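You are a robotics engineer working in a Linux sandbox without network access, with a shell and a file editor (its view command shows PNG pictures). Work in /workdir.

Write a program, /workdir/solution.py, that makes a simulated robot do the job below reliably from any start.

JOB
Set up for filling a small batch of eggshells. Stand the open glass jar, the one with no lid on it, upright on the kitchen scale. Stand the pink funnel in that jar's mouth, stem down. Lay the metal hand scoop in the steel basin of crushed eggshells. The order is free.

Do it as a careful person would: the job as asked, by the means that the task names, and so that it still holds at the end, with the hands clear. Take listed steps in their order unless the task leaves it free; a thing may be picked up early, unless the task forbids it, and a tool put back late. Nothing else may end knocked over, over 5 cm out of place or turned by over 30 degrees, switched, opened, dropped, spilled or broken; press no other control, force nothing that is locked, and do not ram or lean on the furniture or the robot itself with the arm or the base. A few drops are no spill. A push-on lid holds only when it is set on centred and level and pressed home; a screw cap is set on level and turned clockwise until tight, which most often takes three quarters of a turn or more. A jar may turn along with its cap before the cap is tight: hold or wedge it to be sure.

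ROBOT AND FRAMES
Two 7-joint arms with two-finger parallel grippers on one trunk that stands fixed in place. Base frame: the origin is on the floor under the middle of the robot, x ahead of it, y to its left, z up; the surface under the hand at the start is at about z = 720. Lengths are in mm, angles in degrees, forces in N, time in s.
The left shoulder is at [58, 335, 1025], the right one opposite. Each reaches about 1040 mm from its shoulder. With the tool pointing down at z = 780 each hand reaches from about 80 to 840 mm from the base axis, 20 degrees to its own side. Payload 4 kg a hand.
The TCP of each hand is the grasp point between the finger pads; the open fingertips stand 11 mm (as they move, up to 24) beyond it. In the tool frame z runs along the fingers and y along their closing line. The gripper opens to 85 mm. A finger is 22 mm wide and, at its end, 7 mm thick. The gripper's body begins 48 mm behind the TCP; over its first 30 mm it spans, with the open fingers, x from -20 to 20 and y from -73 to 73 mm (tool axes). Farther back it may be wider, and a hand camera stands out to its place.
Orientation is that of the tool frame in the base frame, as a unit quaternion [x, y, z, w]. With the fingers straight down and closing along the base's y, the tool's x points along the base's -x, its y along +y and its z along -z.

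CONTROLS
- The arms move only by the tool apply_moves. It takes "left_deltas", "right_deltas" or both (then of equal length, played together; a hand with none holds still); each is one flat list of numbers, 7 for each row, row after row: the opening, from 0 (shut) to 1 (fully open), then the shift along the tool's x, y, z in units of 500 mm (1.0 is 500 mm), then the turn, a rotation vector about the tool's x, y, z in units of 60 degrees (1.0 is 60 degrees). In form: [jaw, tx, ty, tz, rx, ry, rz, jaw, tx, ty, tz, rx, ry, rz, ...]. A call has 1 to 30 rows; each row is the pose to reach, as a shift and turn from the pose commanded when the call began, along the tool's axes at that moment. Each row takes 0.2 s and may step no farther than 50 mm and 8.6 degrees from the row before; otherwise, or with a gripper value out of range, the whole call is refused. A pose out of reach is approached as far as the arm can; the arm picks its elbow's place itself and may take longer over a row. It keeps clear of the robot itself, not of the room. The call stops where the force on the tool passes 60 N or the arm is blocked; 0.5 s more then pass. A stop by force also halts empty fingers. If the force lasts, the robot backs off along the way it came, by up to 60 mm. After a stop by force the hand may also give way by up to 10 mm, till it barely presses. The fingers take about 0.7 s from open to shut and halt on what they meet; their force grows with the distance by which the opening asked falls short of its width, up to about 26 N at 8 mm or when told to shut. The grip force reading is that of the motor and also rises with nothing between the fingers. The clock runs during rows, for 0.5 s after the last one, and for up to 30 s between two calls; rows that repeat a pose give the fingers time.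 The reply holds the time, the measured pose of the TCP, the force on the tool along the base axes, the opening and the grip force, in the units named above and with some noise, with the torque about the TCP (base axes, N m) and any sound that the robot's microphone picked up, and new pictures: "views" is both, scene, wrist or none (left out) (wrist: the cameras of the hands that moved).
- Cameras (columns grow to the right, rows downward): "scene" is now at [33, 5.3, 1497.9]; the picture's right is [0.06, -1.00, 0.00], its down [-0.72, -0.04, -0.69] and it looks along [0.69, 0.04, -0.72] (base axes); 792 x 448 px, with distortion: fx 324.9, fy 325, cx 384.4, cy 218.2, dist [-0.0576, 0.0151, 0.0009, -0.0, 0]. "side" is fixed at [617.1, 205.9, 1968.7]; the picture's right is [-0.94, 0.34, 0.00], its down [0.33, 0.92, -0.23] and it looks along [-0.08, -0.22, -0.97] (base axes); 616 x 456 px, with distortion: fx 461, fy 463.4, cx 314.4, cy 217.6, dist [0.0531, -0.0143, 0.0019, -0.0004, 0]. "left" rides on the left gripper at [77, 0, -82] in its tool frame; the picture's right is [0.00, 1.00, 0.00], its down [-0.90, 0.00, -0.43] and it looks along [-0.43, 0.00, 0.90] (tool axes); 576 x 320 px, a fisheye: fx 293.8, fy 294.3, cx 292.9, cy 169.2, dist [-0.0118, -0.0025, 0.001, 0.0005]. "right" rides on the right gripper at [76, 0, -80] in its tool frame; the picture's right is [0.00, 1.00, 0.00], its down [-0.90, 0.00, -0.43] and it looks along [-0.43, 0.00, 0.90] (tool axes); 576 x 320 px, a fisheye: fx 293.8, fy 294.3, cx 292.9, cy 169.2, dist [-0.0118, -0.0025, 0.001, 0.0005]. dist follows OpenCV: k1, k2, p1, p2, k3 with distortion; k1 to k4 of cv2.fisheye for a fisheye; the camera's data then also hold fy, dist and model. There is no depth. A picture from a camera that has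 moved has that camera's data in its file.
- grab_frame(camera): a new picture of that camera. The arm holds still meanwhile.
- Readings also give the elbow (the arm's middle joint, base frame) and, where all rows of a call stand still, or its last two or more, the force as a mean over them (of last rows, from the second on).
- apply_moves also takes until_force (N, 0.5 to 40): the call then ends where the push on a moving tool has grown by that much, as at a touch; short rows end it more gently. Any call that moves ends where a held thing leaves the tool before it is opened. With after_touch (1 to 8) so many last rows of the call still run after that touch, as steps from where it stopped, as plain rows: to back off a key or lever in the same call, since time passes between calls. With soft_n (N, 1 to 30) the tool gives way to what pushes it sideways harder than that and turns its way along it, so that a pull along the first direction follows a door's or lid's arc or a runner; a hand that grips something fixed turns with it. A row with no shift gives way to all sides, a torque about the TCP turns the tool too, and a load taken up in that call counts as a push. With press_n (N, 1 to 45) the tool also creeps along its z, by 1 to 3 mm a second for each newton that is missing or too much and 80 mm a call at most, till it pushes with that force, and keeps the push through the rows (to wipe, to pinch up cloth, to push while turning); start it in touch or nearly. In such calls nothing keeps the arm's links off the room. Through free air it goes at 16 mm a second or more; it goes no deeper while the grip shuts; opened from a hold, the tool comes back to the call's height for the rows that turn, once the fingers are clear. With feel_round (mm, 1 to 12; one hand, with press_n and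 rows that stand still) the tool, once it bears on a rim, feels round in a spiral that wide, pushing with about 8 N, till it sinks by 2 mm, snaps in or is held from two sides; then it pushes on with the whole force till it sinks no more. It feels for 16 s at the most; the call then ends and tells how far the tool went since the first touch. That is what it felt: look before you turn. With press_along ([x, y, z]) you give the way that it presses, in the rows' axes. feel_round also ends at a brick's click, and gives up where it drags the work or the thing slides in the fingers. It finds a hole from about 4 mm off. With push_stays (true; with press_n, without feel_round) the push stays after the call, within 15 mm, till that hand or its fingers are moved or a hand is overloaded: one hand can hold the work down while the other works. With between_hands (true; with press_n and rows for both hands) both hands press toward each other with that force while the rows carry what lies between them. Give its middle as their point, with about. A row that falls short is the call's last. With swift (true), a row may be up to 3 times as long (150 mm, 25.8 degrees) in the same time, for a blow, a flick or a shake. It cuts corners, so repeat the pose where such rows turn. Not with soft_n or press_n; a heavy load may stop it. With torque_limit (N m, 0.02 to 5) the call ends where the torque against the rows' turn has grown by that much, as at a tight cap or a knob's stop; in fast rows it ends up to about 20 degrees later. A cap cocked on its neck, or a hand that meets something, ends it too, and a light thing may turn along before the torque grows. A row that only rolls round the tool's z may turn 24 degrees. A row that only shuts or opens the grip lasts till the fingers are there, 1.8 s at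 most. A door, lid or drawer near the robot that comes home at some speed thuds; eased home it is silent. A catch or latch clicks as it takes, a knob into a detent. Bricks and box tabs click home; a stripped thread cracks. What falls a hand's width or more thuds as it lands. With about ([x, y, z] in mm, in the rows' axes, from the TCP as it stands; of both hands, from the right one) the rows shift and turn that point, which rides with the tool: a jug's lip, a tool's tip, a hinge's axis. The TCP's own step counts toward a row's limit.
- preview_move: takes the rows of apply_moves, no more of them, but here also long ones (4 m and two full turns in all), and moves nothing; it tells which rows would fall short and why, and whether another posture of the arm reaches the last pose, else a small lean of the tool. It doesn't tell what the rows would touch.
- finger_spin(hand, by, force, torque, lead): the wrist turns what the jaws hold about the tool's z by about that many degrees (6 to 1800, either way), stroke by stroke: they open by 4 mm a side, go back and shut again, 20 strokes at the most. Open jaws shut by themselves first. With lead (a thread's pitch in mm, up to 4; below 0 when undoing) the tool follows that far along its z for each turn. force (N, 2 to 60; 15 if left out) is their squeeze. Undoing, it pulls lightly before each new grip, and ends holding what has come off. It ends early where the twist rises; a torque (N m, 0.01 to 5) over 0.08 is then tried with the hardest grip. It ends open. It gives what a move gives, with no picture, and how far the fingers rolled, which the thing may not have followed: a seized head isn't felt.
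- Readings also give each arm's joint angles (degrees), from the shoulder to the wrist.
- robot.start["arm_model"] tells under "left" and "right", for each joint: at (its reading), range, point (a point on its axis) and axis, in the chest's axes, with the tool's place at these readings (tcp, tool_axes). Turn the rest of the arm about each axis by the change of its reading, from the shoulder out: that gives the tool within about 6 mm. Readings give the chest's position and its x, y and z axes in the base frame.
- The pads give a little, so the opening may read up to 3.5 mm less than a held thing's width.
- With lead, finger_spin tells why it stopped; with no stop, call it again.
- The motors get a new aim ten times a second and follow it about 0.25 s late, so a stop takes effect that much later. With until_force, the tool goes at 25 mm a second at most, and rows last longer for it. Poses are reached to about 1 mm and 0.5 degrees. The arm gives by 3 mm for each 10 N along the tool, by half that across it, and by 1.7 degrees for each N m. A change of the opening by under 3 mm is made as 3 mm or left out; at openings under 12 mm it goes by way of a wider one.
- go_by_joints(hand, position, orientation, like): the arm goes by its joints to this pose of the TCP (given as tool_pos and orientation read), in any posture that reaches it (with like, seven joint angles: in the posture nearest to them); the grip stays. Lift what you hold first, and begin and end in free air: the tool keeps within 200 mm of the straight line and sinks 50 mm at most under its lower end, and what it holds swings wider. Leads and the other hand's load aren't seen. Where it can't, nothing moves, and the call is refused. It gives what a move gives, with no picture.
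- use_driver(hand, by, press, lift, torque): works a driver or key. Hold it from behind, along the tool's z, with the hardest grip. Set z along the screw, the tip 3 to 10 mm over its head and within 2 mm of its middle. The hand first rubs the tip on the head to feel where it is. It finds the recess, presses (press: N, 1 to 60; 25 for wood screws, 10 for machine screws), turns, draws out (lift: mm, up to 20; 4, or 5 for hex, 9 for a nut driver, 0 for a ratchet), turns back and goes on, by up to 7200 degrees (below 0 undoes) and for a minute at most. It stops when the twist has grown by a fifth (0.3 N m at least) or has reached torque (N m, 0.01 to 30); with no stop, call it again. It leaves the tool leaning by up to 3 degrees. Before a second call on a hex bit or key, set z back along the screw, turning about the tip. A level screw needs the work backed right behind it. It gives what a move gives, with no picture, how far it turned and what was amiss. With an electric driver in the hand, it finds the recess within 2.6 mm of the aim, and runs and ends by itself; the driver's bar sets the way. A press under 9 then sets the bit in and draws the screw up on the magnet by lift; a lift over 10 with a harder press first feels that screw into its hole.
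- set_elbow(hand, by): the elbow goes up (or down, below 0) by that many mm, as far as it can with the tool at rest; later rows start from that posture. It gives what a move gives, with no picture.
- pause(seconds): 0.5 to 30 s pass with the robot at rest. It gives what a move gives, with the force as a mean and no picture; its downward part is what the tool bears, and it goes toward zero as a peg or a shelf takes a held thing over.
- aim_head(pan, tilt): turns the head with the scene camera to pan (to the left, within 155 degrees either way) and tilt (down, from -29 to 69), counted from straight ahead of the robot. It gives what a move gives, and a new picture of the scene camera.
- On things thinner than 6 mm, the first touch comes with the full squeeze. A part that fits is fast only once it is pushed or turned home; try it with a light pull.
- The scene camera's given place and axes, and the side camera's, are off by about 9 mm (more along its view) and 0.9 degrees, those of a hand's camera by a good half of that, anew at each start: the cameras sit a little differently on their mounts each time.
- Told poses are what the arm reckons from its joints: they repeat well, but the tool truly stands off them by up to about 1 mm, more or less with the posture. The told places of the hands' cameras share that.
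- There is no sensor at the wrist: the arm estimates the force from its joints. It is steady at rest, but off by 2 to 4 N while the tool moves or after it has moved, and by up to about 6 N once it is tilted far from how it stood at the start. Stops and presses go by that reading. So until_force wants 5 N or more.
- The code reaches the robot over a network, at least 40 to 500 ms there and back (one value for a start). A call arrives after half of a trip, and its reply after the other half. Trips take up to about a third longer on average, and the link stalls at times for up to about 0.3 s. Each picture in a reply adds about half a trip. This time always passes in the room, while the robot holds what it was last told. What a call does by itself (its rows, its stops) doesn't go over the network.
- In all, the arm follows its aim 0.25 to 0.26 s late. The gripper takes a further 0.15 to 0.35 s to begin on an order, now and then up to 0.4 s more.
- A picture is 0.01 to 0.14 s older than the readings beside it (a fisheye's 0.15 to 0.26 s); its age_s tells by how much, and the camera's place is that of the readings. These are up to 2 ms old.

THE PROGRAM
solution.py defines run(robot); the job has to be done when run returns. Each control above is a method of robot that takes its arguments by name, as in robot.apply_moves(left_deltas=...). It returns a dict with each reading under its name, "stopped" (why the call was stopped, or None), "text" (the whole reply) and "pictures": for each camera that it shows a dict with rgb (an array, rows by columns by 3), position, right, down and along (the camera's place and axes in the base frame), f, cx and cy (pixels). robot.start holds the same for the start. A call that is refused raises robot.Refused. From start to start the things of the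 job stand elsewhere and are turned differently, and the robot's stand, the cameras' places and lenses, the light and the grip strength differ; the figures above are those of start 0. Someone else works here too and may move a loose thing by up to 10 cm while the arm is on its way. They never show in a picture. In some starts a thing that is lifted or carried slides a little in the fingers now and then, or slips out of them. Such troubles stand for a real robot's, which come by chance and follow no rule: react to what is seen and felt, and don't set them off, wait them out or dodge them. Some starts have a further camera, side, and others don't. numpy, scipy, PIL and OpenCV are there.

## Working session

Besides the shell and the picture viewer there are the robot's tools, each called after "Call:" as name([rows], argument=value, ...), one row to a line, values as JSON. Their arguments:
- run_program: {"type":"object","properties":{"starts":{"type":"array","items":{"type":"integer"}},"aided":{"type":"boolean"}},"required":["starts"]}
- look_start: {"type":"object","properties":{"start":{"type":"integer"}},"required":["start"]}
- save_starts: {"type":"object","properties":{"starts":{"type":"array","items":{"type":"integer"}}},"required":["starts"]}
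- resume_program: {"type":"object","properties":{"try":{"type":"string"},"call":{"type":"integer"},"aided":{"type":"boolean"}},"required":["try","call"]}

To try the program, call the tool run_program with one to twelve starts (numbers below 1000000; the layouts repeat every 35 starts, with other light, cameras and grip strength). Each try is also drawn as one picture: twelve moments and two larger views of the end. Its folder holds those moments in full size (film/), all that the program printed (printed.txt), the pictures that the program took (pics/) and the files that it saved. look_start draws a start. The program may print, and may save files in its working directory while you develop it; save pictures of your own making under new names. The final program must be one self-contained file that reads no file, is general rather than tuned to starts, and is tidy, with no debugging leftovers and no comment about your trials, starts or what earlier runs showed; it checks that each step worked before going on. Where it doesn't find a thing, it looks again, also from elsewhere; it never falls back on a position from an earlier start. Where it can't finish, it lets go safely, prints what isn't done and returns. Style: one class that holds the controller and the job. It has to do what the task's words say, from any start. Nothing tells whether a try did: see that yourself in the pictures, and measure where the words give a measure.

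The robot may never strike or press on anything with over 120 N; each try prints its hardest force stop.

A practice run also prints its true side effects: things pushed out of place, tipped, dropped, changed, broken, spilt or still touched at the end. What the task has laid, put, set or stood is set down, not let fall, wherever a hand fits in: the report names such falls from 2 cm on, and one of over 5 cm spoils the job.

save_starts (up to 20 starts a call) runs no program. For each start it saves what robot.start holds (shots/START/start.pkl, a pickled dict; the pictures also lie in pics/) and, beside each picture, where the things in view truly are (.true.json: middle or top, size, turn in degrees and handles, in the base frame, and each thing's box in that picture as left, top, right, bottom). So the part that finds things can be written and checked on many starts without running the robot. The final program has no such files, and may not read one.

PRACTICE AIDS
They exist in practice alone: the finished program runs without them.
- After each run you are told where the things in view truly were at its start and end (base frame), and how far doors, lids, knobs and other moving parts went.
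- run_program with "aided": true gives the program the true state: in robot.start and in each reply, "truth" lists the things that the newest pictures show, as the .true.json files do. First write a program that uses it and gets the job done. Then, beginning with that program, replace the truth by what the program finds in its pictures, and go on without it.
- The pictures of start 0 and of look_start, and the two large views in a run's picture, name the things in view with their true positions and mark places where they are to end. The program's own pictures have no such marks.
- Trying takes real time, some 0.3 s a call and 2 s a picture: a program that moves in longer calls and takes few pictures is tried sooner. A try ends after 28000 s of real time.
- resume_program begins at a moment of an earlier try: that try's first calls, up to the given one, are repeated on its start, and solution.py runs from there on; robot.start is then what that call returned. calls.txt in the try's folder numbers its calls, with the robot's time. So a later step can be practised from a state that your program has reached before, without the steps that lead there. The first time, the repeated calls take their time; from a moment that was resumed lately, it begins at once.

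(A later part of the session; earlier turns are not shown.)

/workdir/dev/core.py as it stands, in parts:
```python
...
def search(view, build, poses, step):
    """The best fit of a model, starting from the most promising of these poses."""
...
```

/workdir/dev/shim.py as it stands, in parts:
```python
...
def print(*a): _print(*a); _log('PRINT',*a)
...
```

```bash
cd /workdir; python3 - <<'EOF'
import glob,re,numpy as np
def P(l): return np.array([float(x) for x in re.search(r'\[([-\d\. ]+)\]\s+[\d\.]+',l.split('fish')[1])[1].split()])
for r in sorted(glob.glob('runs/0[123]*')):
    try: L=open(r+'/dbg.txt').read().split('\n')
    except: continue
    if r[5:8] in('016','019'): continue
    for i,l in enumerate(L):
        if 'PRINT' in l and 'scoop slipped' in l:
            try:
                a=P([k for k in L[:i] if 'scoop fish' in k][-2]); b=P([k for k in L[i:] if 'scoop fish' in k][1])
            except Exception as e: print(r,'?'); continue
            m=L[i-1]; to=[float(x) for x in re.search(r'to \[([^]]*)\]',m)[1].split()]; er=[float(x) for x in re.search(r'err \[([^]]*)\]',m)[1].split()]
            o=re.search(r'jaw left 0.0 ([\d\.]+) ([\d\.]+)',[k for k in L[:i] if 'jaw left 0.0' in k][-1])
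            print(r[5:].ljust(14),'from',a[:2].round(),round(a[3]),'moved',(b-a)[:2].round(),'turn',round((b[3]-a[3]+180)%360-180),'hand z',round(to[2]+er[2]),'grip',o[1],o[2])
EOF
grep -h "jaw left 0.0" runs/02[0-2]*/dbg.txt runs/031*/dbg.txt | awk '{print $5"/"$6}' | sort -n | tr '\n' ' '
```

```text
014_start24    from [365. 476.] 13 moved [16.  3.] turn -4 hand z 878 grip 18.0 23.7
014_start24    from [380. 478.] 9 moved [0. 1.] turn -3 hand z 854 grip 18.0 23.7
015_start15    from [370. 468.] -100 moved [  8. -14.] turn 2 hand z 874 grip 17.7 23.9
015_start15    from [378. 452.] -97 moved [-4.  4.] turn 3 hand z 780 grip 17.7 24.9
015_start15    from [375. 455.] -94 moved [ 9. -6.] turn 8 hand z 945 grip 17.7 24.8
015_start24    from [420. 541.] 16 moved [-4. -7.] turn 2 hand z 780 grip 18.4 23.9
015_start34    from [426. 418.] -171 moved [-9. -6.] turn 1 hand z 860 grip 17.6 20.8
017_start107   from [447. 407.] -17 moved [-6.  9.] turn -1 hand z 780 grip 18.0 25.1
020_start2105  from [468. 474.] 183 moved [-16.   1.] turn 0 hand z 878 grip 18.4 31.4
020_start2107  from [358. 326.] 124 moved [11.  4.] turn 0 hand z 779 grip 17.6 43.7
024_start2124  from [365. 476.] 14 moved [12.  2.] turn 2 hand z 868 grip 18.0 31.0
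024_start24    from [366. 476.] 14 moved [-9. -5.] turn 0 hand z 779 grip 18.0 23.5
031_start3518  from [372. 406.] 102 moved [-8. -8.] turn 3 hand z 840 grip 17.6 34.4
031_start3518  from [365. 396.] 104 moved [ 83. -46.] turn -2 hand z 946 grip 17.9 33.4
031_start3518  from [448. 348.] 103 moved [ -0. -11.] turn 2 hand z 779 grip 17.9 33.8
031_start3521  from [441. 358.] -108 moved [5. 6.] turn 0 hand z 779 grip 17.9 22.9
0.0/14.7 17.0/31.6 17.5/24.2 17.5/37.0 17.6/20.5 17.6/30.0 17.6/34.4 17.6/35.0 17.6/43.7 17.6/44.2 17.7/26.8 17.7/27.7 17.7/31.7 17.7/31.9 17.7/35.4 17.8/27.8 17.9/22.9 17.9/22.9 17.9/24.7 17.9/31.3 17.9/33.4 17.9/33.8 17.9/34.1 17.9/38.8 18.0/20.8 18.0/23.9 18.0/24.8 18.0/27.2 18.0/28.6 18.0/29.7 18.0/30.4 18.0/30.7 18.0/30.8 18.0/32.5 18.0/32.6 18.0/32.7 18.0/34.5 18.0/35.7 18.0/36.0 18.0/37.0 18.0/38.2 18.0/38.5 18.0/42.4 18.1/35.8 18.1/38.2 18.4/19.5 18.4/29.4 18.4/31.1 18.4/31.4 18.4/41.0 18.4/42.0 18.4/43.8 18.5/35.7 18.5/41.6 
```

```bash
cd /workdir; cp dev/core.py solution.py; diff dev/core_v2.py solution.py | grep '^>' | cut -c3-; awk 'length>100' solution.py; python3 -m pyflakes solution.py 2>&1 | head; grep -n -i -E "open\(|pickle|truth|dbg|trial|start [0-9]" solution.py; md5sum solution.py
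```

```text
from functools import partial
        self.jar_swings = itertools.cycle((0, 0, 40, -40))  # later attempts try other sides
        """Move gently to a pose, and tell whether the tool met something within slack of it.

        The force reading is coarse, so a touch on the way counts only if it is felt twice.
        """
        spot = self.tool(hand)[0]
        back = 4 * (spot - place) / max(np.linalg.norm(spot - place), 4)
        for attempt in range(6):
            if not self.move(hand, place, axes, step=step, touch=5):
                return False
            last, spot = spot, self.tool(hand)[0]
            again = attempt > 0 and np.linalg.norm(spot - last) < 4
            if np.linalg.norm(spot - place) <= (slack if again else 3):
                return True
            self.move(hand, spot + back)
            if again and attempt > 1:
                break
            self.move(hand, place - 40 * axes[:, 2], step=10)
        stance gives the tool's pose with some way still to go to the thing. A stage is that
        way and how far the thing may then seem to be from where it was last seen.
        for number, (to_go, tolerance) in enumerate(stages):
            place, axes = stance(pose, to_go)
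                self.move(hand, within_reach(hand, place, axes), axes)
                self.feel_to(hand, place, axes)
            if seen is None or span(stance(seen, to_go)[0], place) > tolerance:
    def jar_stance(self, hand, jar, to_go=0, swing=0):
        """The tool's pose for pinching the wall, the outer pad against the lip and the bulge.

        The jar is too wide to be taken by its body, and its neck alone gives little hold.
        For the arm's sake a distant jar is taken by its far side and a near one by its left.
        """
        distance = span(jar, SHOULDER[hand])
        side = bearing(jar[:3] - SHOULDER[hand]) + np.clip((600 - distance) / 2.5, 0, 90) + swing
        axes = aim(side, np.clip(20 + (distance - 755) / 6, 20, 33)) @ spin("z", 90)
        return jar[:3] + JAR_HEIGHT * UP + 32 * way(side) + (20 - to_go) * axes[:, 2], axes
        stance = partial(self.jar_stance, hand, swing=next(self.jar_swings))
        self.jaw[hand] = 0.3
        self.close_in(hand, "jar", jar, stance, [(110, 15), (58, 6), (0, 6)], [20, 20])
        self.grasp(hand, "jar", (1, 14))
        self.carry_jar(hand)
        self.rise(hand, PAN + JAR_HEIGHT + 45)
    def carry_jar(self, hand):
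        place = self.tool(hand)[0]
        goal, axes = self.jar_stance(hand, self.pan)
        self.carry(hand, at_height(goal, height), axes)
        if not self.feel_to(hand, goal - 7 * UP, slack=25, step=2):
        def stance(funnel, to_go):
            return (at_height(funnel, rim + to_go) + axes @ (66 * way(side) + 8 * UP),
                    axes @ aim(side + 90))
        def stance(scoop, to_go=0):
            return scoop[:3] + 47 * way(scoop[3]) + (4 + to_go) * UP, spin("z", scoop[3]) @ hold
python3.13: No module named pyflakes
112f6c76d01bf38e82ba265f1a9446df  solution.py
```

Call:
run_program(starts=[4201,4204,4207,4210,4213,4216,4219,4222,4225,4228,4231,4234])

```text
start 4201: the program ran to its end; ended at 333 s after 139 calls; force stops 0; side effects: none; picture: runs/032_start4201/film.png
truly, at the start (base frame, mm): strained jar middle [652.0, -264.0, 799.0], turned 105.0 degrees; kitchen scale pan top [598.0, -100.0, 738.0], turned -90.0 degrees; funnel middle [510.0, 108.0, 834.0], turned -90.0 degrees; hand scoop middle [363.0, 206.0, 741.0], turned -78.0 degrees; steel basin middle [800.0, 200.0, 773.0], turned -90.0 degrees; measuring jug middle [525.0, 120.0, 792.0], turned 0.0 degrees; kitchen scale tare button middle [494.0, -155.0, 739.0], slid to -0.0 (shut 0.0, open 2.0); kitchen scale middle [580.0, -100.0, 729.0], turned -90.0 degrees; blue canister cap middle [808.0, -24.0, 907.0], turned -87.0 degrees
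truly, at the end (base frame, mm): strained jar middle [601.0, -100.0, 817.0], turned 127.0 degrees; kitchen scale pan top [598.0, -100.0, 738.0], turned -90.0 degrees; funnel middle [594.0, -113.0, 889.0], turned -114.0 degrees; hand scoop middle [729.0, 250.0, 839.0], turned -126.0 degrees; steel basin middle [800.0, 200.0, 773.0], turned -90.0 degrees; lid middle [420.0, -460.0, 727.0], turned -90.0 degrees
truly, parts that move: kitchen scale tare button slides from 0 (shut) to 2 (open) mm: -0 at the start, -0 to -0 on the way, -0 at the end
Trouble: the scoop slipped from the fingers.
Trouble: the scoop slipped from the fingers.
Done.

start 4204: the program ran to its end; ended at 254 s after 110 calls; force stops 0; side effects: none; picture: runs/032_start4204/film.png
truly, at the start (base frame, mm): strained jar middle [363.0, -262.0, 799.0], turned -140.0 degrees; kitchen scale pan top [548.0, -50.0, 738.0], turned -90.0 degrees; funnel middle [460.0, 158.0, 834.0], turned -90.0 degrees; hand scoop middle [434.0, 512.0, 741.0], turned 79.0 degrees; steel basin middle [750.0, 250.0, 773.0], turned -90.0 degrees; measuring jug middle [475.0, 170.0, 792.0], turned 0.0 degrees; kitchen scale tare button middle [444.0, -105.0, 739.0], slid to -0.0 (shut 0.0, open 2.0)
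truly, at the end (base frame, mm): strained jar middle [553.0, -42.0, 817.0], turned 159.0 degrees; kitchen scale pan top [548.0, -50.0, 738.0], turned -90.0 degrees; funnel middle [547.0, -53.0, 888.0], turned -113.0 degrees; hand scoop middle [668.0, 266.0, 840.0], turned 83.0 degrees; steel basin middle [750.0, 250.0, 773.0], turned -90.0 degrees; lid middle [370.0, -410.0, 727.0], turned -90.0 degrees; measuring jug middle [475.0, 171.0, 792.0], turned -2.0 degrees
truly, parts that move: kitchen scale tare button slides from 0 (shut) to 2 (open) mm: -0 at the start, -0 to -0 on the way, -0 at the end
Trouble: the scoop is not seen where it was.
Done.

start 4207: the program ran to its end; ended at 212 s after 105 calls; force stops 0; side effects: none; picture: runs/032_start4207/film.png
truly, at the start (base frame, mm): strained jar middle [549.0, -522.0, 799.0], turned -153.0 degrees; kitchen scale pan top [548.0, -150.0, 738.0], turned -90.0 degrees; funnel middle [460.0, 58.0, 834.0], turned -90.0 degrees; hand scoop middle [359.0, 325.0, 741.0], turned 123.0 degrees; steel basin middle [750.0, 150.0, 773.0], turned -90.0 degrees; measuring jug middle [475.0, 70.0, 792.0], turned 0.0 degrees; kitchen scale tare button middle [444.0, -205.0, 739.0], slid to -0.0 (shut 0.0, open 2.0)
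truly, at the end (base frame, mm): strained jar middle [555.0, -151.0, 817.0], turned -76.0 degrees; kitchen scale pan top [548.0, -150.0, 738.0], turned -90.0 degrees; funnel middle [551.0, -162.0, 888.0], turned -116.0 degrees; hand scoop middle [674.0, 176.0, 844.0], turned 74.0 degrees; steel basin middle [750.0, 150.0, 773.0], turned -90.0 degrees; lid middle [370.0, -510.0, 727.0], turned -90.0 degrees
truly, parts that move: kitchen scale tare button slides from 0 (shut) to 2 (open) mm: -0 at the start, -0 to -0 on the way, -0 at the end; mill crank turns from 0 (shut) to 360 (open) degrees: 0 at the start, 0 to 0 on the way, 0 at the end
Trouble: the jar is not seen where it was.
Done.

start 4210: the program ran to its end; ended at 218 s after 92 calls; force stops 0; side effects: none; picture: runs/032_start4210/film.png
truly, at the start (base frame, mm): strained jar middle [388.0, -224.0, 799.0], turned 42.0 degrees; kitchen scale pan top [598.0, -150.0, 738.0], turned -90.0 degrees; funnel middle [510.0, 58.0, 834.0], turned -90.0 degrees; hand scoop middle [538.0, 374.0, 741.0], turned 95.0 degrees; steel basin middle [800.0, 150.0, 773.0], turned -90.0 degrees; measuring jug middle [525.0, 70.0, 792.0], turned 0.0 degrees
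truly, at the end (base frame, mm): strained jar middle [603.0, -150.0, 817.0], turned -34.0 degrees; kitchen scale pan top [598.0, -150.0, 738.0], turned -90.0 degrees; funnel middle [599.0, -164.0, 889.0], turned -108.0 degrees; hand scoop middle [728.0, 114.0, 843.0], turned 117.0 degrees; steel basin middle [800.0, 150.0, 773.0], turned -90.0 degrees; lid middle [420.0, -510.0, 727.0], turned -90.0 degrees
truly, parts that move: kitchen scale tare button slides from 0 (shut) to 2 (open) mm: -0 at the start, -0 to -0 on the way, -0 at the end
Done.

start 4213: the program ran to its end; ended at 236 s after 114 calls; force stops 0; side effects: none; picture: runs/032_start4213/film.png
truly, at the start (base frame, mm): strained jar middle [619.0, -293.0, 799.0], turned 23.0 degrees; kitchen scale pan top [598.0, -100.0, 738.0], turned -90.0 degrees; funnel middle [510.0, 108.0, 834.0], turned -90.0 degrees; hand scoop middle [495.0, 365.0, 741.0], turned 135.0 degrees; steel basin middle [800.0, 200.0, 773.0], turned -90.0 degrees; measuring jug middle [525.0, 120.0, 792.0], turned 0.0 degrees
truly, at the end (base frame, mm): strained jar middle [604.0, -98.0, 817.0], turned 38.0 degrees; kitchen scale pan top [598.0, -100.0, 738.0], turned -90.0 degrees; funnel middle [598.0, -109.0, 888.0], turned -113.0 degrees; hand scoop middle [720.0, 231.0, 842.0], turned -114.0 degrees; steel basin middle [800.0, 200.0, 773.0], turned -90.0 degrees; lid middle [420.0, -460.0, 727.0], turned -90.0 degrees
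truly, parts that move: kitchen scale tare button slides from 0 (shut) to 2 (open) mm: -0 at the start, -0 to -0 on the way, -0 at the end
Trouble: the scoop slipped from the fingers.
Done.

start 4216: the program ran to its end; ended at 188 s after 92 calls; force stops 0; side effects: none; picture: runs/032_start4216/film.png
truly, at the start (base frame, mm): strained jar middle [406.0, -292.0, 799.0], turned -65.0 degrees; kitchen scale pan top [598.0, -100.0, 738.0], turned -90.0 degrees; funnel middle [510.0, 108.0, 834.0], turned -90.0 degrees; hand scoop middle [426.0, 249.0, 741.0], turned -176.0 degrees; steel basin middle [800.0, 200.0, 773.0], turned -90.0 degrees; measuring jug middle [525.0, 120.0, 792.0], turned 0.0 degrees
truly, at the end (base frame, mm): strained jar middle [606.0, -97.0, 817.0], turned -127.0 degrees; kitchen scale pan top [598.0, -100.0, 738.0], turned -90.0 degrees; funnel middle [600.0, -107.0, 888.0], turned -113.0 degrees; hand scoop middle [718.0, 189.0, 845.0], turned -80.0 degrees; steel basin middle [800.0, 200.0, 773.0], turned -90.0 degrees; lid middle [420.0, -460.0, 727.0], turned -90.0 degrees
truly, parts that move: kitchen scale tare button slides from 0 (shut) to 2 (open) mm: -0 at the start, -0 to -0 on the way, -0 at the end
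Done.

start 4219: the program ran to its end; ended at 250 s after 110 calls; force stops 0; side effects: none; picture: runs/032_start4219/film.png
truly, at the start (base frame, mm): strained jar middle [658.0, -371.0, 799.0], turned -16.0 degrees; kitchen scale pan top [548.0, -100.0, 738.0], turned -90.0 degrees; funnel middle [460.0, 108.0, 834.0], turned -90.0 degrees; hand scoop middle [339.0, 332.0, 741.0], turned -146.0 degrees; steel basin middle [750.0, 200.0, 773.0], turned -90.0 degrees; measuring jug middle [475.0, 120.0, 792.0], turned 0.0 degrees
truly, at the end (base frame, mm): strained jar middle [550.0, -97.0, 817.0], turned 37.0 degrees; kitchen scale pan top [548.0, -100.0, 738.0], turned -90.0 degrees; funnel middle [547.0, -111.0, 889.0], turned -111.0 degrees; hand scoop middle [673.0, 221.0, 842.0], turned 79.0 degrees; steel basin middle [750.0, 200.0, 773.0], turned -90.0 degrees; lid middle [370.0, -460.0, 727.0], turned -90.0 degrees
truly, parts that move: kitchen scale tare button slides from 0 (shut) to 2 (open) mm: -0 at the start, -0 to -0 on the way, -0 at the end
Trouble: the scoop is not seen where it was.
Done.

start 4222: the program ran to its end; ended at 211 s after 95 calls; force stops 0; side effects: none; picture: runs/032_start4222/film.png
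truly, at the start (base frame, mm): strained jar middle [713.0, -331.0, 799.0], turned 157.0 degrees; kitchen scale pan top [598.0, -50.0, 738.0], turned -90.0 degrees; funnel middle [510.0, 158.0, 834.0], turned -90.0 degrees; hand scoop middle [407.0, 479.0, 741.0], turned 160.0 degrees; steel basin middle [800.0, 250.0, 773.0], turned -90.0 degrees; measuring jug middle [525.0, 170.0, 792.0], turned 0.0 degrees; kitchen scale tare button middle [494.0, -105.0, 739.0], slid to -0.0 (shut 0.0, open 2.0); kitchen scale middle [580.0, -50.0, 729.0], turned -90.0 degrees; lid middle [420.0, -410.0, 727.0], turned -90.0 degrees
truly, at the end (base frame, mm): strained jar middle [605.0, -46.0, 817.0], turned -168.0 degrees; kitchen scale pan top [598.0, -50.0, 738.0], turned -90.0 degrees; funnel middle [600.0, -56.0, 887.0], turned -114.0 degrees; hand scoop middle [729.0, 281.0, 839.0], turned 66.0 degrees; steel basin middle [800.0, 250.0, 773.0], turned -90.0 degrees; lid middle [420.0, -410.0, 727.0], turned -90.0 degrees
truly, parts that move: kitchen scale tare button slides from 0 (shut) to 2 (open) mm: -0 at the start, -0 to -0 on the way, -0 at the end
Done.

start 4225: the program ran to its end; ended at 196 s after 93 calls; force stops 0; side effects: none; picture: runs/032_start4225/film.png
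truly, at the start (base frame, mm): strained jar middle [760.0, -402.0, 799.0], turned 82.0 degrees; kitchen scale pan top [648.0, -100.0, 738.0], turned -90.0 degrees; funnel middle [560.0, 108.0, 834.0], turned -90.0 degrees; hand scoop middle [520.0, 346.0, 741.0], turned -174.0 degrees; steel basin middle [850.0, 200.0, 773.0], turned -90.0 degrees; measuring jug middle [575.0, 120.0, 792.0], turned 0.0 degrees
truly, at the end (base frame, mm): strained jar middle [655.0, -100.0, 817.0], turned 112.0 degrees; kitchen scale pan top [648.0, -100.0, 738.0], turned -90.0 degrees; funnel middle [649.0, -113.0, 889.0], turned -113.0 degrees; hand scoop middle [764.0, 235.0, 840.0], turned -111.0 degrees; steel basin middle [850.0, 200.0, 773.0], turned -90.0 degrees; lid middle [470.0, -460.0, 727.0], turned -90.0 degrees
truly, parts that move: kitchen scale tare button slides from 0 (shut) to 2 (open) mm: -0 at the start, -0 to -0 on the way, -0 at the end
Done.

start 4228: the program ran to its end; ended at 190 s after 94 calls; force stops 0; side effects: none; picture: runs/032_start4228/film.png
truly, at the start (base frame, mm): strained jar middle [499.0, -201.0, 799.0], turned -86.0 degrees; kitchen scale pan top [598.0, -50.0, 738.0], turned -90.0 degrees; funnel middle [510.0, 158.0, 834.0], turned -90.0 degrees; hand scoop middle [426.0, 348.0, 741.0], turned -16.0 degrees; steel basin middle [800.0, 250.0, 773.0], turned -90.0 degrees; measuring jug middle [525.0, 170.0, 792.0], turned 0.0 degrees
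truly, at the end (base frame, mm): strained jar middle [603.0, -49.0, 817.0], turned -130.0 degrees; kitchen scale pan top [598.0, -50.0, 738.0], turned -90.0 degrees; funnel middle [597.0, -59.0, 888.0], turned -117.0 degrees; hand scoop middle [729.0, 296.0, 841.0], turned -124.0 degrees; steel basin middle [800.0, 250.0, 773.0], turned -90.0 degrees; lid middle [420.0, -410.0, 727.0], turned -90.0 degrees
truly, parts that move: kitchen scale tare button slides from 0 (shut) to 2 (open) mm: -0 at the start, -0 to -0 on the way, -0 at the end
Done.

start 4231: the program ran to its end; ended at 225 s after 96 calls; force stops 0; side effects: none; picture: runs/032_start4231/film.png
truly, at the start (base frame, mm): strained jar middle [672.0, -263.0, 799.0], turned 89.0 degrees; kitchen scale pan top [598.0, -50.0, 738.0], turned -90.0 degrees; funnel middle [510.0, 158.0, 834.0], turned -90.0 degrees; hand scoop middle [399.0, 499.0, 741.0], turned -91.0 degrees; steel basin middle [800.0, 250.0, 773.0], turned -90.0 degrees; kitchen scale tare button middle [494.0, -105.0, 739.0], slid to -0.0 (shut 0.0, open 2.0); kitchen scale middle [580.0, -50.0, 729.0], turned -90.0 degrees; measuring jug middle [525.0, 170.0, 792.0], turned 0.0 degrees
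truly, at the end (base frame, mm): strained jar middle [600.0, -49.0, 817.0], turned 114.0 degrees; kitchen scale pan top [598.0, -50.0, 738.0], turned -90.0 degrees; funnel middle [596.0, -60.0, 888.0], turned -111.0 degrees; hand scoop middle [722.0, 265.0, 840.0], turned 82.0 degrees; steel basin middle [800.0, 250.0, 773.0], turned -90.0 degrees; lid middle [420.0, -410.0, 727.0], turned -90.0 degrees
truly, parts that move: kitchen scale tare button slides from 0 (shut) to 2 (open) mm: -0 at the start, -0 to -0 on the way, -0 at the end
Done.

start 4234: the program ran to its end; ended at 236 s after 104 calls; force stops 0; side effects: none; picture: runs/032_start4234/film.png
truly, at the start (base frame, mm): strained jar middle [550.0, -287.0, 799.0], turned 38.0 degrees; kitchen scale pan top [598.0, -50.0, 738.0], turned -90.0 degrees; funnel middle [510.0, 158.0, 834.0], turned -90.0 degrees; hand scoop middle [428.0, 420.0, 741.0], turned -171.0 degrees; steel basin middle [800.0, 250.0, 773.0], turned -90.0 degrees; measuring jug middle [525.0, 170.0, 792.0], turned 0.0 degrees
truly, at the end (base frame, mm): strained jar middle [602.0, -50.0, 817.0], turned 38.0 degrees; kitchen scale pan top [598.0, -50.0, 738.0], turned -90.0 degrees; funnel middle [598.0, -61.0, 888.0], turned -110.0 degrees; hand scoop middle [720.0, 234.0, 842.0], turned -78.0 degrees; steel basin middle [800.0, 250.0, 773.0], turned -90.0 degrees; lid middle [420.0, -410.0, 727.0], turned -90.0 degrees
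truly, parts that move: kitchen scale tare button slides from 0 (shut) to 2 (open) mm: -0 at the start, -0 to -0 on the way, -0 at the end
Trouble: the jar is not seen where it was.
Done.
```

Call:
run_program(starts=[4902,4905,4908,4911,4914,4917,4920,4923,4926,4929,4932])

```text
start 4902: the program ran to its end; ended at 218 s after 93 calls; force stops 0; side effects: none; picture: runs/033_start4902/film.png
truly, at the start (base frame, mm): strained jar middle [387.0, -293.0, 799.0], turned -117.0 degrees; kitchen scale pan top [598.0, -100.0, 738.0], turned -90.0 degrees; funnel middle [510.0, 108.0, 834.0], turned -90.0 degrees; hand scoop middle [449.0, 406.0, 741.0], turned -17.0 degrees; steel basin middle [800.0, 200.0, 773.0], turned -90.0 degrees; measuring jug middle [525.0, 120.0, 792.0], turned 0.0 degrees; kitchen scale tare button middle [494.0, -155.0, 739.0], slid to -0.0 (shut 0.0, open 2.0)
truly, at the end (base frame, mm): strained jar middle [602.0, -100.0, 817.0], turned 175.0 degrees; kitchen scale pan top [598.0, -100.0, 738.0], turned -90.0 degrees; funnel middle [600.0, -110.0, 887.0], turned -112.0 degrees; hand scoop middle [738.0, 249.0, 841.0], turned -127.0 degrees; steel basin middle [800.0, 200.0, 773.0], turned -90.0 degrees; lid middle [420.0, -460.0, 727.0], turned -90.0 degrees
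truly, parts that move: kitchen scale tare button slides from 0 (shut) to 2 (open) mm: -0 at the start, -0 to -0 on the way, -0 at the end
Done.

start 4905: the program ran to its end; ended at 206 s after 92 calls; force stops 0; side effects: none; picture: runs/033_start4905/film.png
truly, at the start (base frame, mm): strained jar middle [383.0, -97.0, 799.0], turned -61.0 degrees; kitchen scale pan top [598.0, -100.0, 738.0], turned -90.0 degrees; funnel middle [510.0, 108.0, 834.0], turned -90.0 degrees; hand scoop middle [468.0, 476.0, 741.0], turned -177.0 degrees; steel basin middle [800.0, 200.0, 773.0], turned -90.0 degrees; measuring jug middle [525.0, 120.0, 792.0], turned 0.0 degrees
truly, at the end (base frame, mm): strained jar middle [601.0, -97.0, 817.0], turned -147.0 degrees; kitchen scale pan top [598.0, -100.0, 738.0], turned -90.0 degrees; funnel middle [596.0, -108.0, 888.0], turned -113.0 degrees; hand scoop middle [722.0, 231.0, 841.0], turned -114.0 degrees; steel basin middle [800.0, 200.0, 773.0], turned -90.0 degrees; lid middle [420.0, -460.0, 727.0], turned -90.0 degrees
truly, parts that move: kitchen scale tare button slides from 0 (shut) to 2 (open) mm: -0 at the start, -0 to -0 on the way, -0 at the end
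Done.

start 4908: the program ran to its end; ended at 223 s after 106 calls; force stops 0; side effects: none; picture: runs/033_start4908/film.png
truly, at the start (base frame, mm): strained jar middle [493.0, -224.0, 799.0], turned 180.0 degrees; kitchen scale pan top [648.0, -50.0, 738.0], turned -90.0 degrees; funnel middle [560.0, 158.0, 834.0], turned -90.0 degrees; hand scoop middle [586.0, 585.0, 741.0], turned 113.0 degrees; steel basin middle [850.0, 250.0, 773.0], turned -90.0 degrees; kitchen scale tare button middle [544.0, -105.0, 739.0], slid to -0.0 (shut 0.0, open 2.0); kitchen scale middle [630.0, -50.0, 729.0], turned -90.0 degrees; measuring jug middle [575.0, 170.0, 792.0], turned 0.0 degrees
truly, at the end (base frame, mm): strained jar middle [653.0, -47.0, 817.0], turned 125.0 degrees; kitchen scale pan top [648.0, -50.0, 738.0], turned -90.0 degrees; funnel middle [649.0, -57.0, 888.0], turned -111.0 degrees; hand scoop middle [786.0, 204.0, 846.0], turned 129.0 degrees; steel basin middle [850.0, 250.0, 773.0], turned -90.0 degrees; lid middle [470.0, -410.0, 727.0], turned -90.0 degrees
truly, parts that move: kitchen scale tare button slides from 0 (shut) to 2 (open) mm: -0 at the start, -0 to -0 on the way, -0 at the end
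Trouble: the jar is not seen where it was.
Done.

start 4911: the program ran to its end; ended at 191 s after 93 calls; force stops 0; side effects: none; picture: runs/033_start4911/film.png
truly, at the start (base frame, mm): strained jar middle [663.0, -403.0, 799.0], turned -21.0 degrees; kitchen scale pan top [598.0, -100.0, 738.0], turned -90.0 degrees; funnel middle [510.0, 108.0, 834.0], turned -90.0 degrees; hand scoop middle [491.0, 412.0, 741.0], turned 3.0 degrees; steel basin middle [800.0, 200.0, 773.0], turned -90.0 degrees; kitchen scale tare button middle [494.0, -155.0, 739.0], slid to -0.0 (shut 0.0, open 2.0); kitchen scale middle [580.0, -100.0, 729.0], turned -90.0 degrees; measuring jug middle [525.0, 120.0, 792.0], turned 0.0 degrees; lid middle [420.0, -460.0, 727.0], turned -90.0 degrees
truly, at the end (base frame, mm): strained jar middle [604.0, -97.0, 817.0], turned 17.0 degrees; kitchen scale pan top [598.0, -100.0, 738.0], turned -90.0 degrees; funnel middle [599.0, -108.0, 888.0], turned -113.0 degrees; hand scoop middle [721.0, 177.0, 845.0], turned 107.0 degrees; steel basin middle [800.0, 200.0, 773.0], turned -90.0 degrees; lid middle [420.0, -460.0, 727.0], turned -90.0 degrees
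truly, parts that move: kitchen scale tare button slides from 0 (shut) to 2 (open) mm: -0 at the start, -0 to -0 on the way, -0 at the end
Done.

start 4914: the program ran to its end; ended at 220 s after 108 calls; force stops 0; side effects: none; picture: runs/033_start4914/film.png
truly, at the start (base frame, mm): strained jar middle [414.0, -295.0, 799.0], turned 167.0 degrees; kitchen scale pan top [648.0, -50.0, 738.0], turned -90.0 degrees; funnel middle [560.0, 158.0, 834.0], turned -90.0 degrees; hand scoop middle [589.0, 586.0, 741.0], turned -171.0 degrees; steel basin middle [850.0, 250.0, 773.0], turned -90.0 degrees; kitchen scale tare button middle [544.0, -105.0, 739.0], slid to -0.0 (shut 0.0, open 2.0); measuring jug middle [575.0, 170.0, 792.0], turned 0.0 degrees; kitchen scale middle [630.0, -50.0, 729.0], turned -90.0 degrees
truly, at the end (base frame, mm): strained jar middle [651.0, -47.0, 817.0], turned 94.0 degrees; kitchen scale pan top [648.0, -50.0, 738.0], turned -90.0 degrees; funnel middle [646.0, -59.0, 888.0], turned -112.0 degrees; hand scoop middle [785.0, 207.0, 843.0], turned 126.0 degrees; steel basin middle [850.0, 250.0, 773.0], turned -90.0 degrees; lid middle [470.0, -410.0, 727.0], turned -90.0 degrees
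truly, parts that move: kitchen scale tare button slides from 0 (shut) to 2 (open) mm: -0 at the start, -0 to -0 on the way, -0 at the end
Trouble: the scoop is not seen where it was.
Done.

start 4917: the program ran to its end; ended at 256 s after 115 calls; force stops 0; side effects: none; picture: runs/033_start4917/film.png
truly, at the start (base frame, mm): strained jar middle [684.0, -307.0, 799.0], turned -46.0 degrees; kitchen scale pan top [648.0, -100.0, 738.0], turned -90.0 degrees; funnel middle [560.0, 108.0, 834.0], turned -90.0 degrees; hand scoop middle [440.0, 473.0, 741.0], turned -133.0 degrees; steel basin middle [850.0, 200.0, 773.0], turned -90.0 degrees; measuring jug middle [575.0, 120.0, 792.0], turned 0.0 degrees
truly, at the end (base frame, mm): strained jar middle [652.0, -96.0, 817.0], turned -26.0 degrees; kitchen scale pan top [648.0, -100.0, 738.0], turned -90.0 degrees; funnel middle [650.0, -108.0, 888.0], turned -108.0 degrees; hand scoop middle [747.0, 180.0, 837.0], turned 105.0 degrees; steel basin middle [850.0, 200.0, 773.0], turned -90.0 degrees; lid middle [470.0, -460.0, 727.0], turned -90.0 degrees
truly, parts that move: kitchen scale tare button slides from 0 (shut) to 2 (open) mm: -0 at the start, -0 to -0 on the way, -0 at the end
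Trouble: the scoop slipped from the fingers.
Done.

start 4920: the program ran to its end; ended at 230 s after 93 calls; force stops 0; side effects: none; picture: runs/033_start4920/film.png
truly, at the start (base frame, mm): strained jar middle [366.0, -86.0, 799.0], turned 32.0 degrees; kitchen scale pan top [598.0, -100.0, 738.0], turned -90.0 degrees; funnel middle [510.0, 108.0, 834.0], turned -90.0 degrees; hand scoop middle [391.0, 309.0, 741.0], turned 128.0 degrees; steel basin middle [800.0, 200.0, 773.0], turned -90.0 degrees; kitchen scale tare button middle [494.0, -155.0, 739.0], slid to -0.0 (shut 0.0, open 2.0); kitchen scale middle [580.0, -100.0, 729.0], turned -90.0 degrees; measuring jug middle [525.0, 120.0, 792.0], turned 0.0 degrees; blue canister cap middle [808.0, -24.0, 907.0], turned -87.0 degrees; plastic canister middle [812.0, -100.0, 819.0], turned -87.0 degrees
truly, at the end (base frame, mm): strained jar middle [601.0, -97.0, 817.0], turned -61.0 degrees; kitchen scale pan top [598.0, -100.0, 738.0], turned -90.0 degrees; funnel middle [598.0, -109.0, 888.0], turned -111.0 degrees; hand scoop middle [723.0, 237.0, 841.0], turned 62.0 degrees; steel basin middle [800.0, 200.0, 773.0], turned -90.0 degrees; lid middle [420.0, -460.0, 727.0], turned -90.0 degrees
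truly, parts that move: kitchen scale tare button slides from 0 (shut) to 2 (open) mm: -0 at the start, -0 to -0 on the way, -0 at the end
Done.

start 4923: the program ran to its end; ended at 219 s after 107 calls; force stops 0; side effects: none; picture: runs/033_start4923/film.png
truly, at the start (base frame, mm): strained jar middle [381.0, -308.0, 799.0], turned 137.0 degrees; kitchen scale pan top [598.0, -100.0, 738.0], turned -90.0 degrees; funnel middle [510.0, 108.0, 834.0], turned -90.0 degrees; hand scoop middle [385.0, 506.0, 741.0], turned -59.0 degrees; steel basin middle [800.0, 200.0, 773.0], turned -90.0 degrees; measuring jug middle [525.0, 120.0, 792.0], turned 0.0 degrees
truly, at the end (base frame, mm): strained jar middle [600.0, -99.0, 817.0], turned 71.0 degrees; kitchen scale pan top [598.0, -100.0, 738.0], turned -90.0 degrees; funnel middle [595.0, -109.0, 888.0], turned -115.0 degrees; hand scoop middle [736.0, 253.0, 843.0], turned -129.0 degrees; steel basin middle [800.0, 200.0, 773.0], turned -90.0 degrees; lid middle [420.0, -460.0, 727.0], turned -90.0 degrees
truly, parts that move: kitchen scale tare button slides from 0 (shut) to 2 (open) mm: -0 at the start, -0 to -0 on the way, -0 at the end
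Trouble: the scoop is not seen where it was.
Done.

start 4926: the program ran to its end; ended at 204 s after 103 calls; force stops 0; side effects: none; picture: runs/033_start4926/film.png
truly, at the start (base frame, mm): strained jar middle [361.0, -196.0, 799.0], turned -150.0 degrees; kitchen scale pan top [598.0, -150.0, 738.0], turned -90.0 degrees; funnel middle [510.0, 58.0, 834.0], turned -90.0 degrees; hand scoop middle [457.0, 289.0, 741.0], turned 14.0 degrees; steel basin middle [800.0, 150.0, 773.0], turned -90.0 degrees; measuring jug middle [525.0, 70.0, 792.0], turned 0.0 degrees
truly, at the end (base frame, mm): strained jar middle [601.0, -146.0, 817.0], turned 141.0 degrees; kitchen scale pan top [598.0, -150.0, 738.0], turned -90.0 degrees; funnel middle [598.0, -157.0, 888.0], turned -112.0 degrees; hand scoop middle [727.0, 109.0, 841.0], turned 117.0 degrees; steel basin middle [800.0, 150.0, 773.0], turned -90.0 degrees; lid middle [420.0, -510.0, 727.0], turned -90.0 degrees
truly, parts that move: kitchen scale tare button slides from 0 (shut) to 2 (open) mm: -0 at the start, -0 to -0 on the way, -0 at the end
Trouble: the jar is not seen where it was.
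Done.

start 4929: the program ran to its end; ended at 193 s after 92 calls; force stops 0; side effects: none; picture: runs/033_start4929/film.png
truly, at the start (base frame, mm): strained jar middle [335.0, -194.0, 799.0], turned -164.0 degrees; kitchen scale pan top [548.0, -50.0, 738.0], turned -90.0 degrees; funnel middle [460.0, 158.0, 834.0], turned -90.0 degrees; hand scoop middle [352.0, 552.0, 741.0], turned -174.0 degrees; steel basin middle [750.0, 250.0, 773.0], turned -90.0 degrees; measuring jug middle [475.0, 170.0, 792.0], turned 0.0 degrees; kitchen scale tare button middle [444.0, -105.0, 739.0], slid to -0.0 (shut 0.0, open 2.0); kitchen scale middle [530.0, -50.0, 729.0], turned -90.0 degrees; blue canister cap middle [758.0, 26.0, 907.0], turned -87.0 degrees; plastic canister middle [762.0, -50.0, 819.0], turned -87.0 degrees; white bottle cap middle [781.0, 543.0, 1099.0], turned -46.0 degrees
truly, at the end (base frame, mm): strained jar middle [549.0, -49.0, 817.0], turned 123.0 degrees; kitchen scale pan top [548.0, -50.0, 738.0], turned -90.0 degrees; funnel middle [545.0, -61.0, 888.0], turned -111.0 degrees; hand scoop middle [672.0, 263.0, 842.0], turned 81.0 degrees; steel basin middle [750.0, 250.0, 773.0], turned -90.0 degrees; lid middle [370.0, -410.0, 727.0], turned -90.0 degrees; measuring jug middle [475.0, 170.0, 792.0], turned -1.0 degrees
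truly, parts that move: kitchen scale tare button slides from 0 (shut) to 2 (open) mm: -0 at the start, -0 to -0 on the way, -0 at the end
Done.

start 4932: the program ran to its end; ended at 295 s after 129 calls; force stops 0; side effects: none; picture: runs/033_start4932/film.png
truly, at the start (base frame, mm): strained jar middle [581.0, -299.0, 799.0], turned 115.0 degrees; kitchen scale pan top [548.0, -50.0, 738.0], turned -90.0 degrees; funnel middle [460.0, 158.0, 834.0], turned -90.0 degrees; hand scoop middle [384.0, 486.0, 741.0], turned 43.0 degrees; steel basin middle [750.0, 250.0, 773.0], turned -90.0 degrees; measuring jug middle [475.0, 170.0, 792.0], turned 0.0 degrees
truly, at the end (base frame, mm): strained jar middle [551.0, -48.0, 817.0], turned 128.0 degrees; kitchen scale pan top [548.0, -50.0, 738.0], turned -90.0 degrees; funnel middle [548.0, -57.0, 887.0], turned -114.0 degrees; hand scoop middle [671.0, 267.0, 840.0], turned 81.0 degrees; steel basin middle [750.0, 250.0, 773.0], turned -90.0 degrees; lid middle [370.0, -410.0, 727.0], turned -90.0 degrees; measuring jug middle [475.0, 170.0, 792.0], turned 0.0 degrees
truly, parts that move: kitchen scale tare button slides from 0 (shut) to 2 (open) mm: -0 at the start, -0 to -0 on the way, -0 at the end
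Trouble: the scoop is not seen where it was.
Trouble: the scoop slipped from the fingers.
Done.
```

View /workdir/runs/032_start4201/film.png

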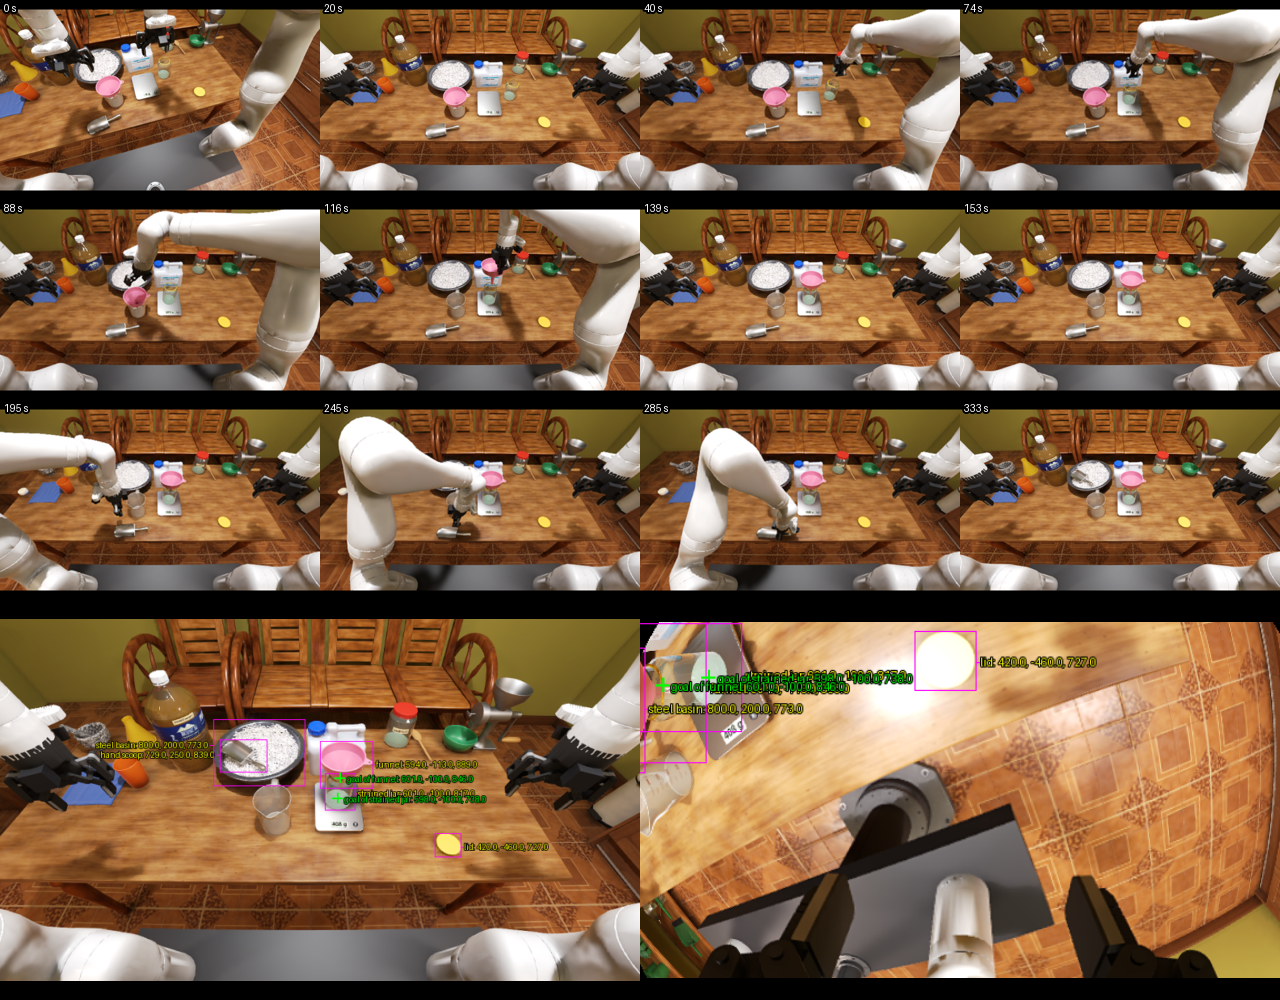

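```bash
cd /workdir && md5sum solution.py dev/core_v4.py && python -c "import ast;ast.parse(open('solution.py').read());print('parses')" && grep -nE "open\(|truth|pickle|imwrite|np\.load" solution.py; wc -l solution.py; ls runs | tail -30
```

```text
112f6c76d01bf38e82ba265f1a9446df  solution.py
112f6c76d01bf38e82ba265f1a9446df  dev/core_v4.py
parses
850 solution.py
031_start3515
031_start3518
031_start3521
031_start3524
031_start3527
031_start3530
031_start3533
032_start4201
032_start4204
032_start4207
032_start4210
032_start4213
032_start4216
032_start4219
032_start4222
032_start4225
032_start4228
032_start4231
032_start4234
033_start4902
033_start4905
033_start4908
033_start4911
033_start4914
033_start4917
033_start4920
033_start4923
033_start4926
033_start4929
033_start4932
```

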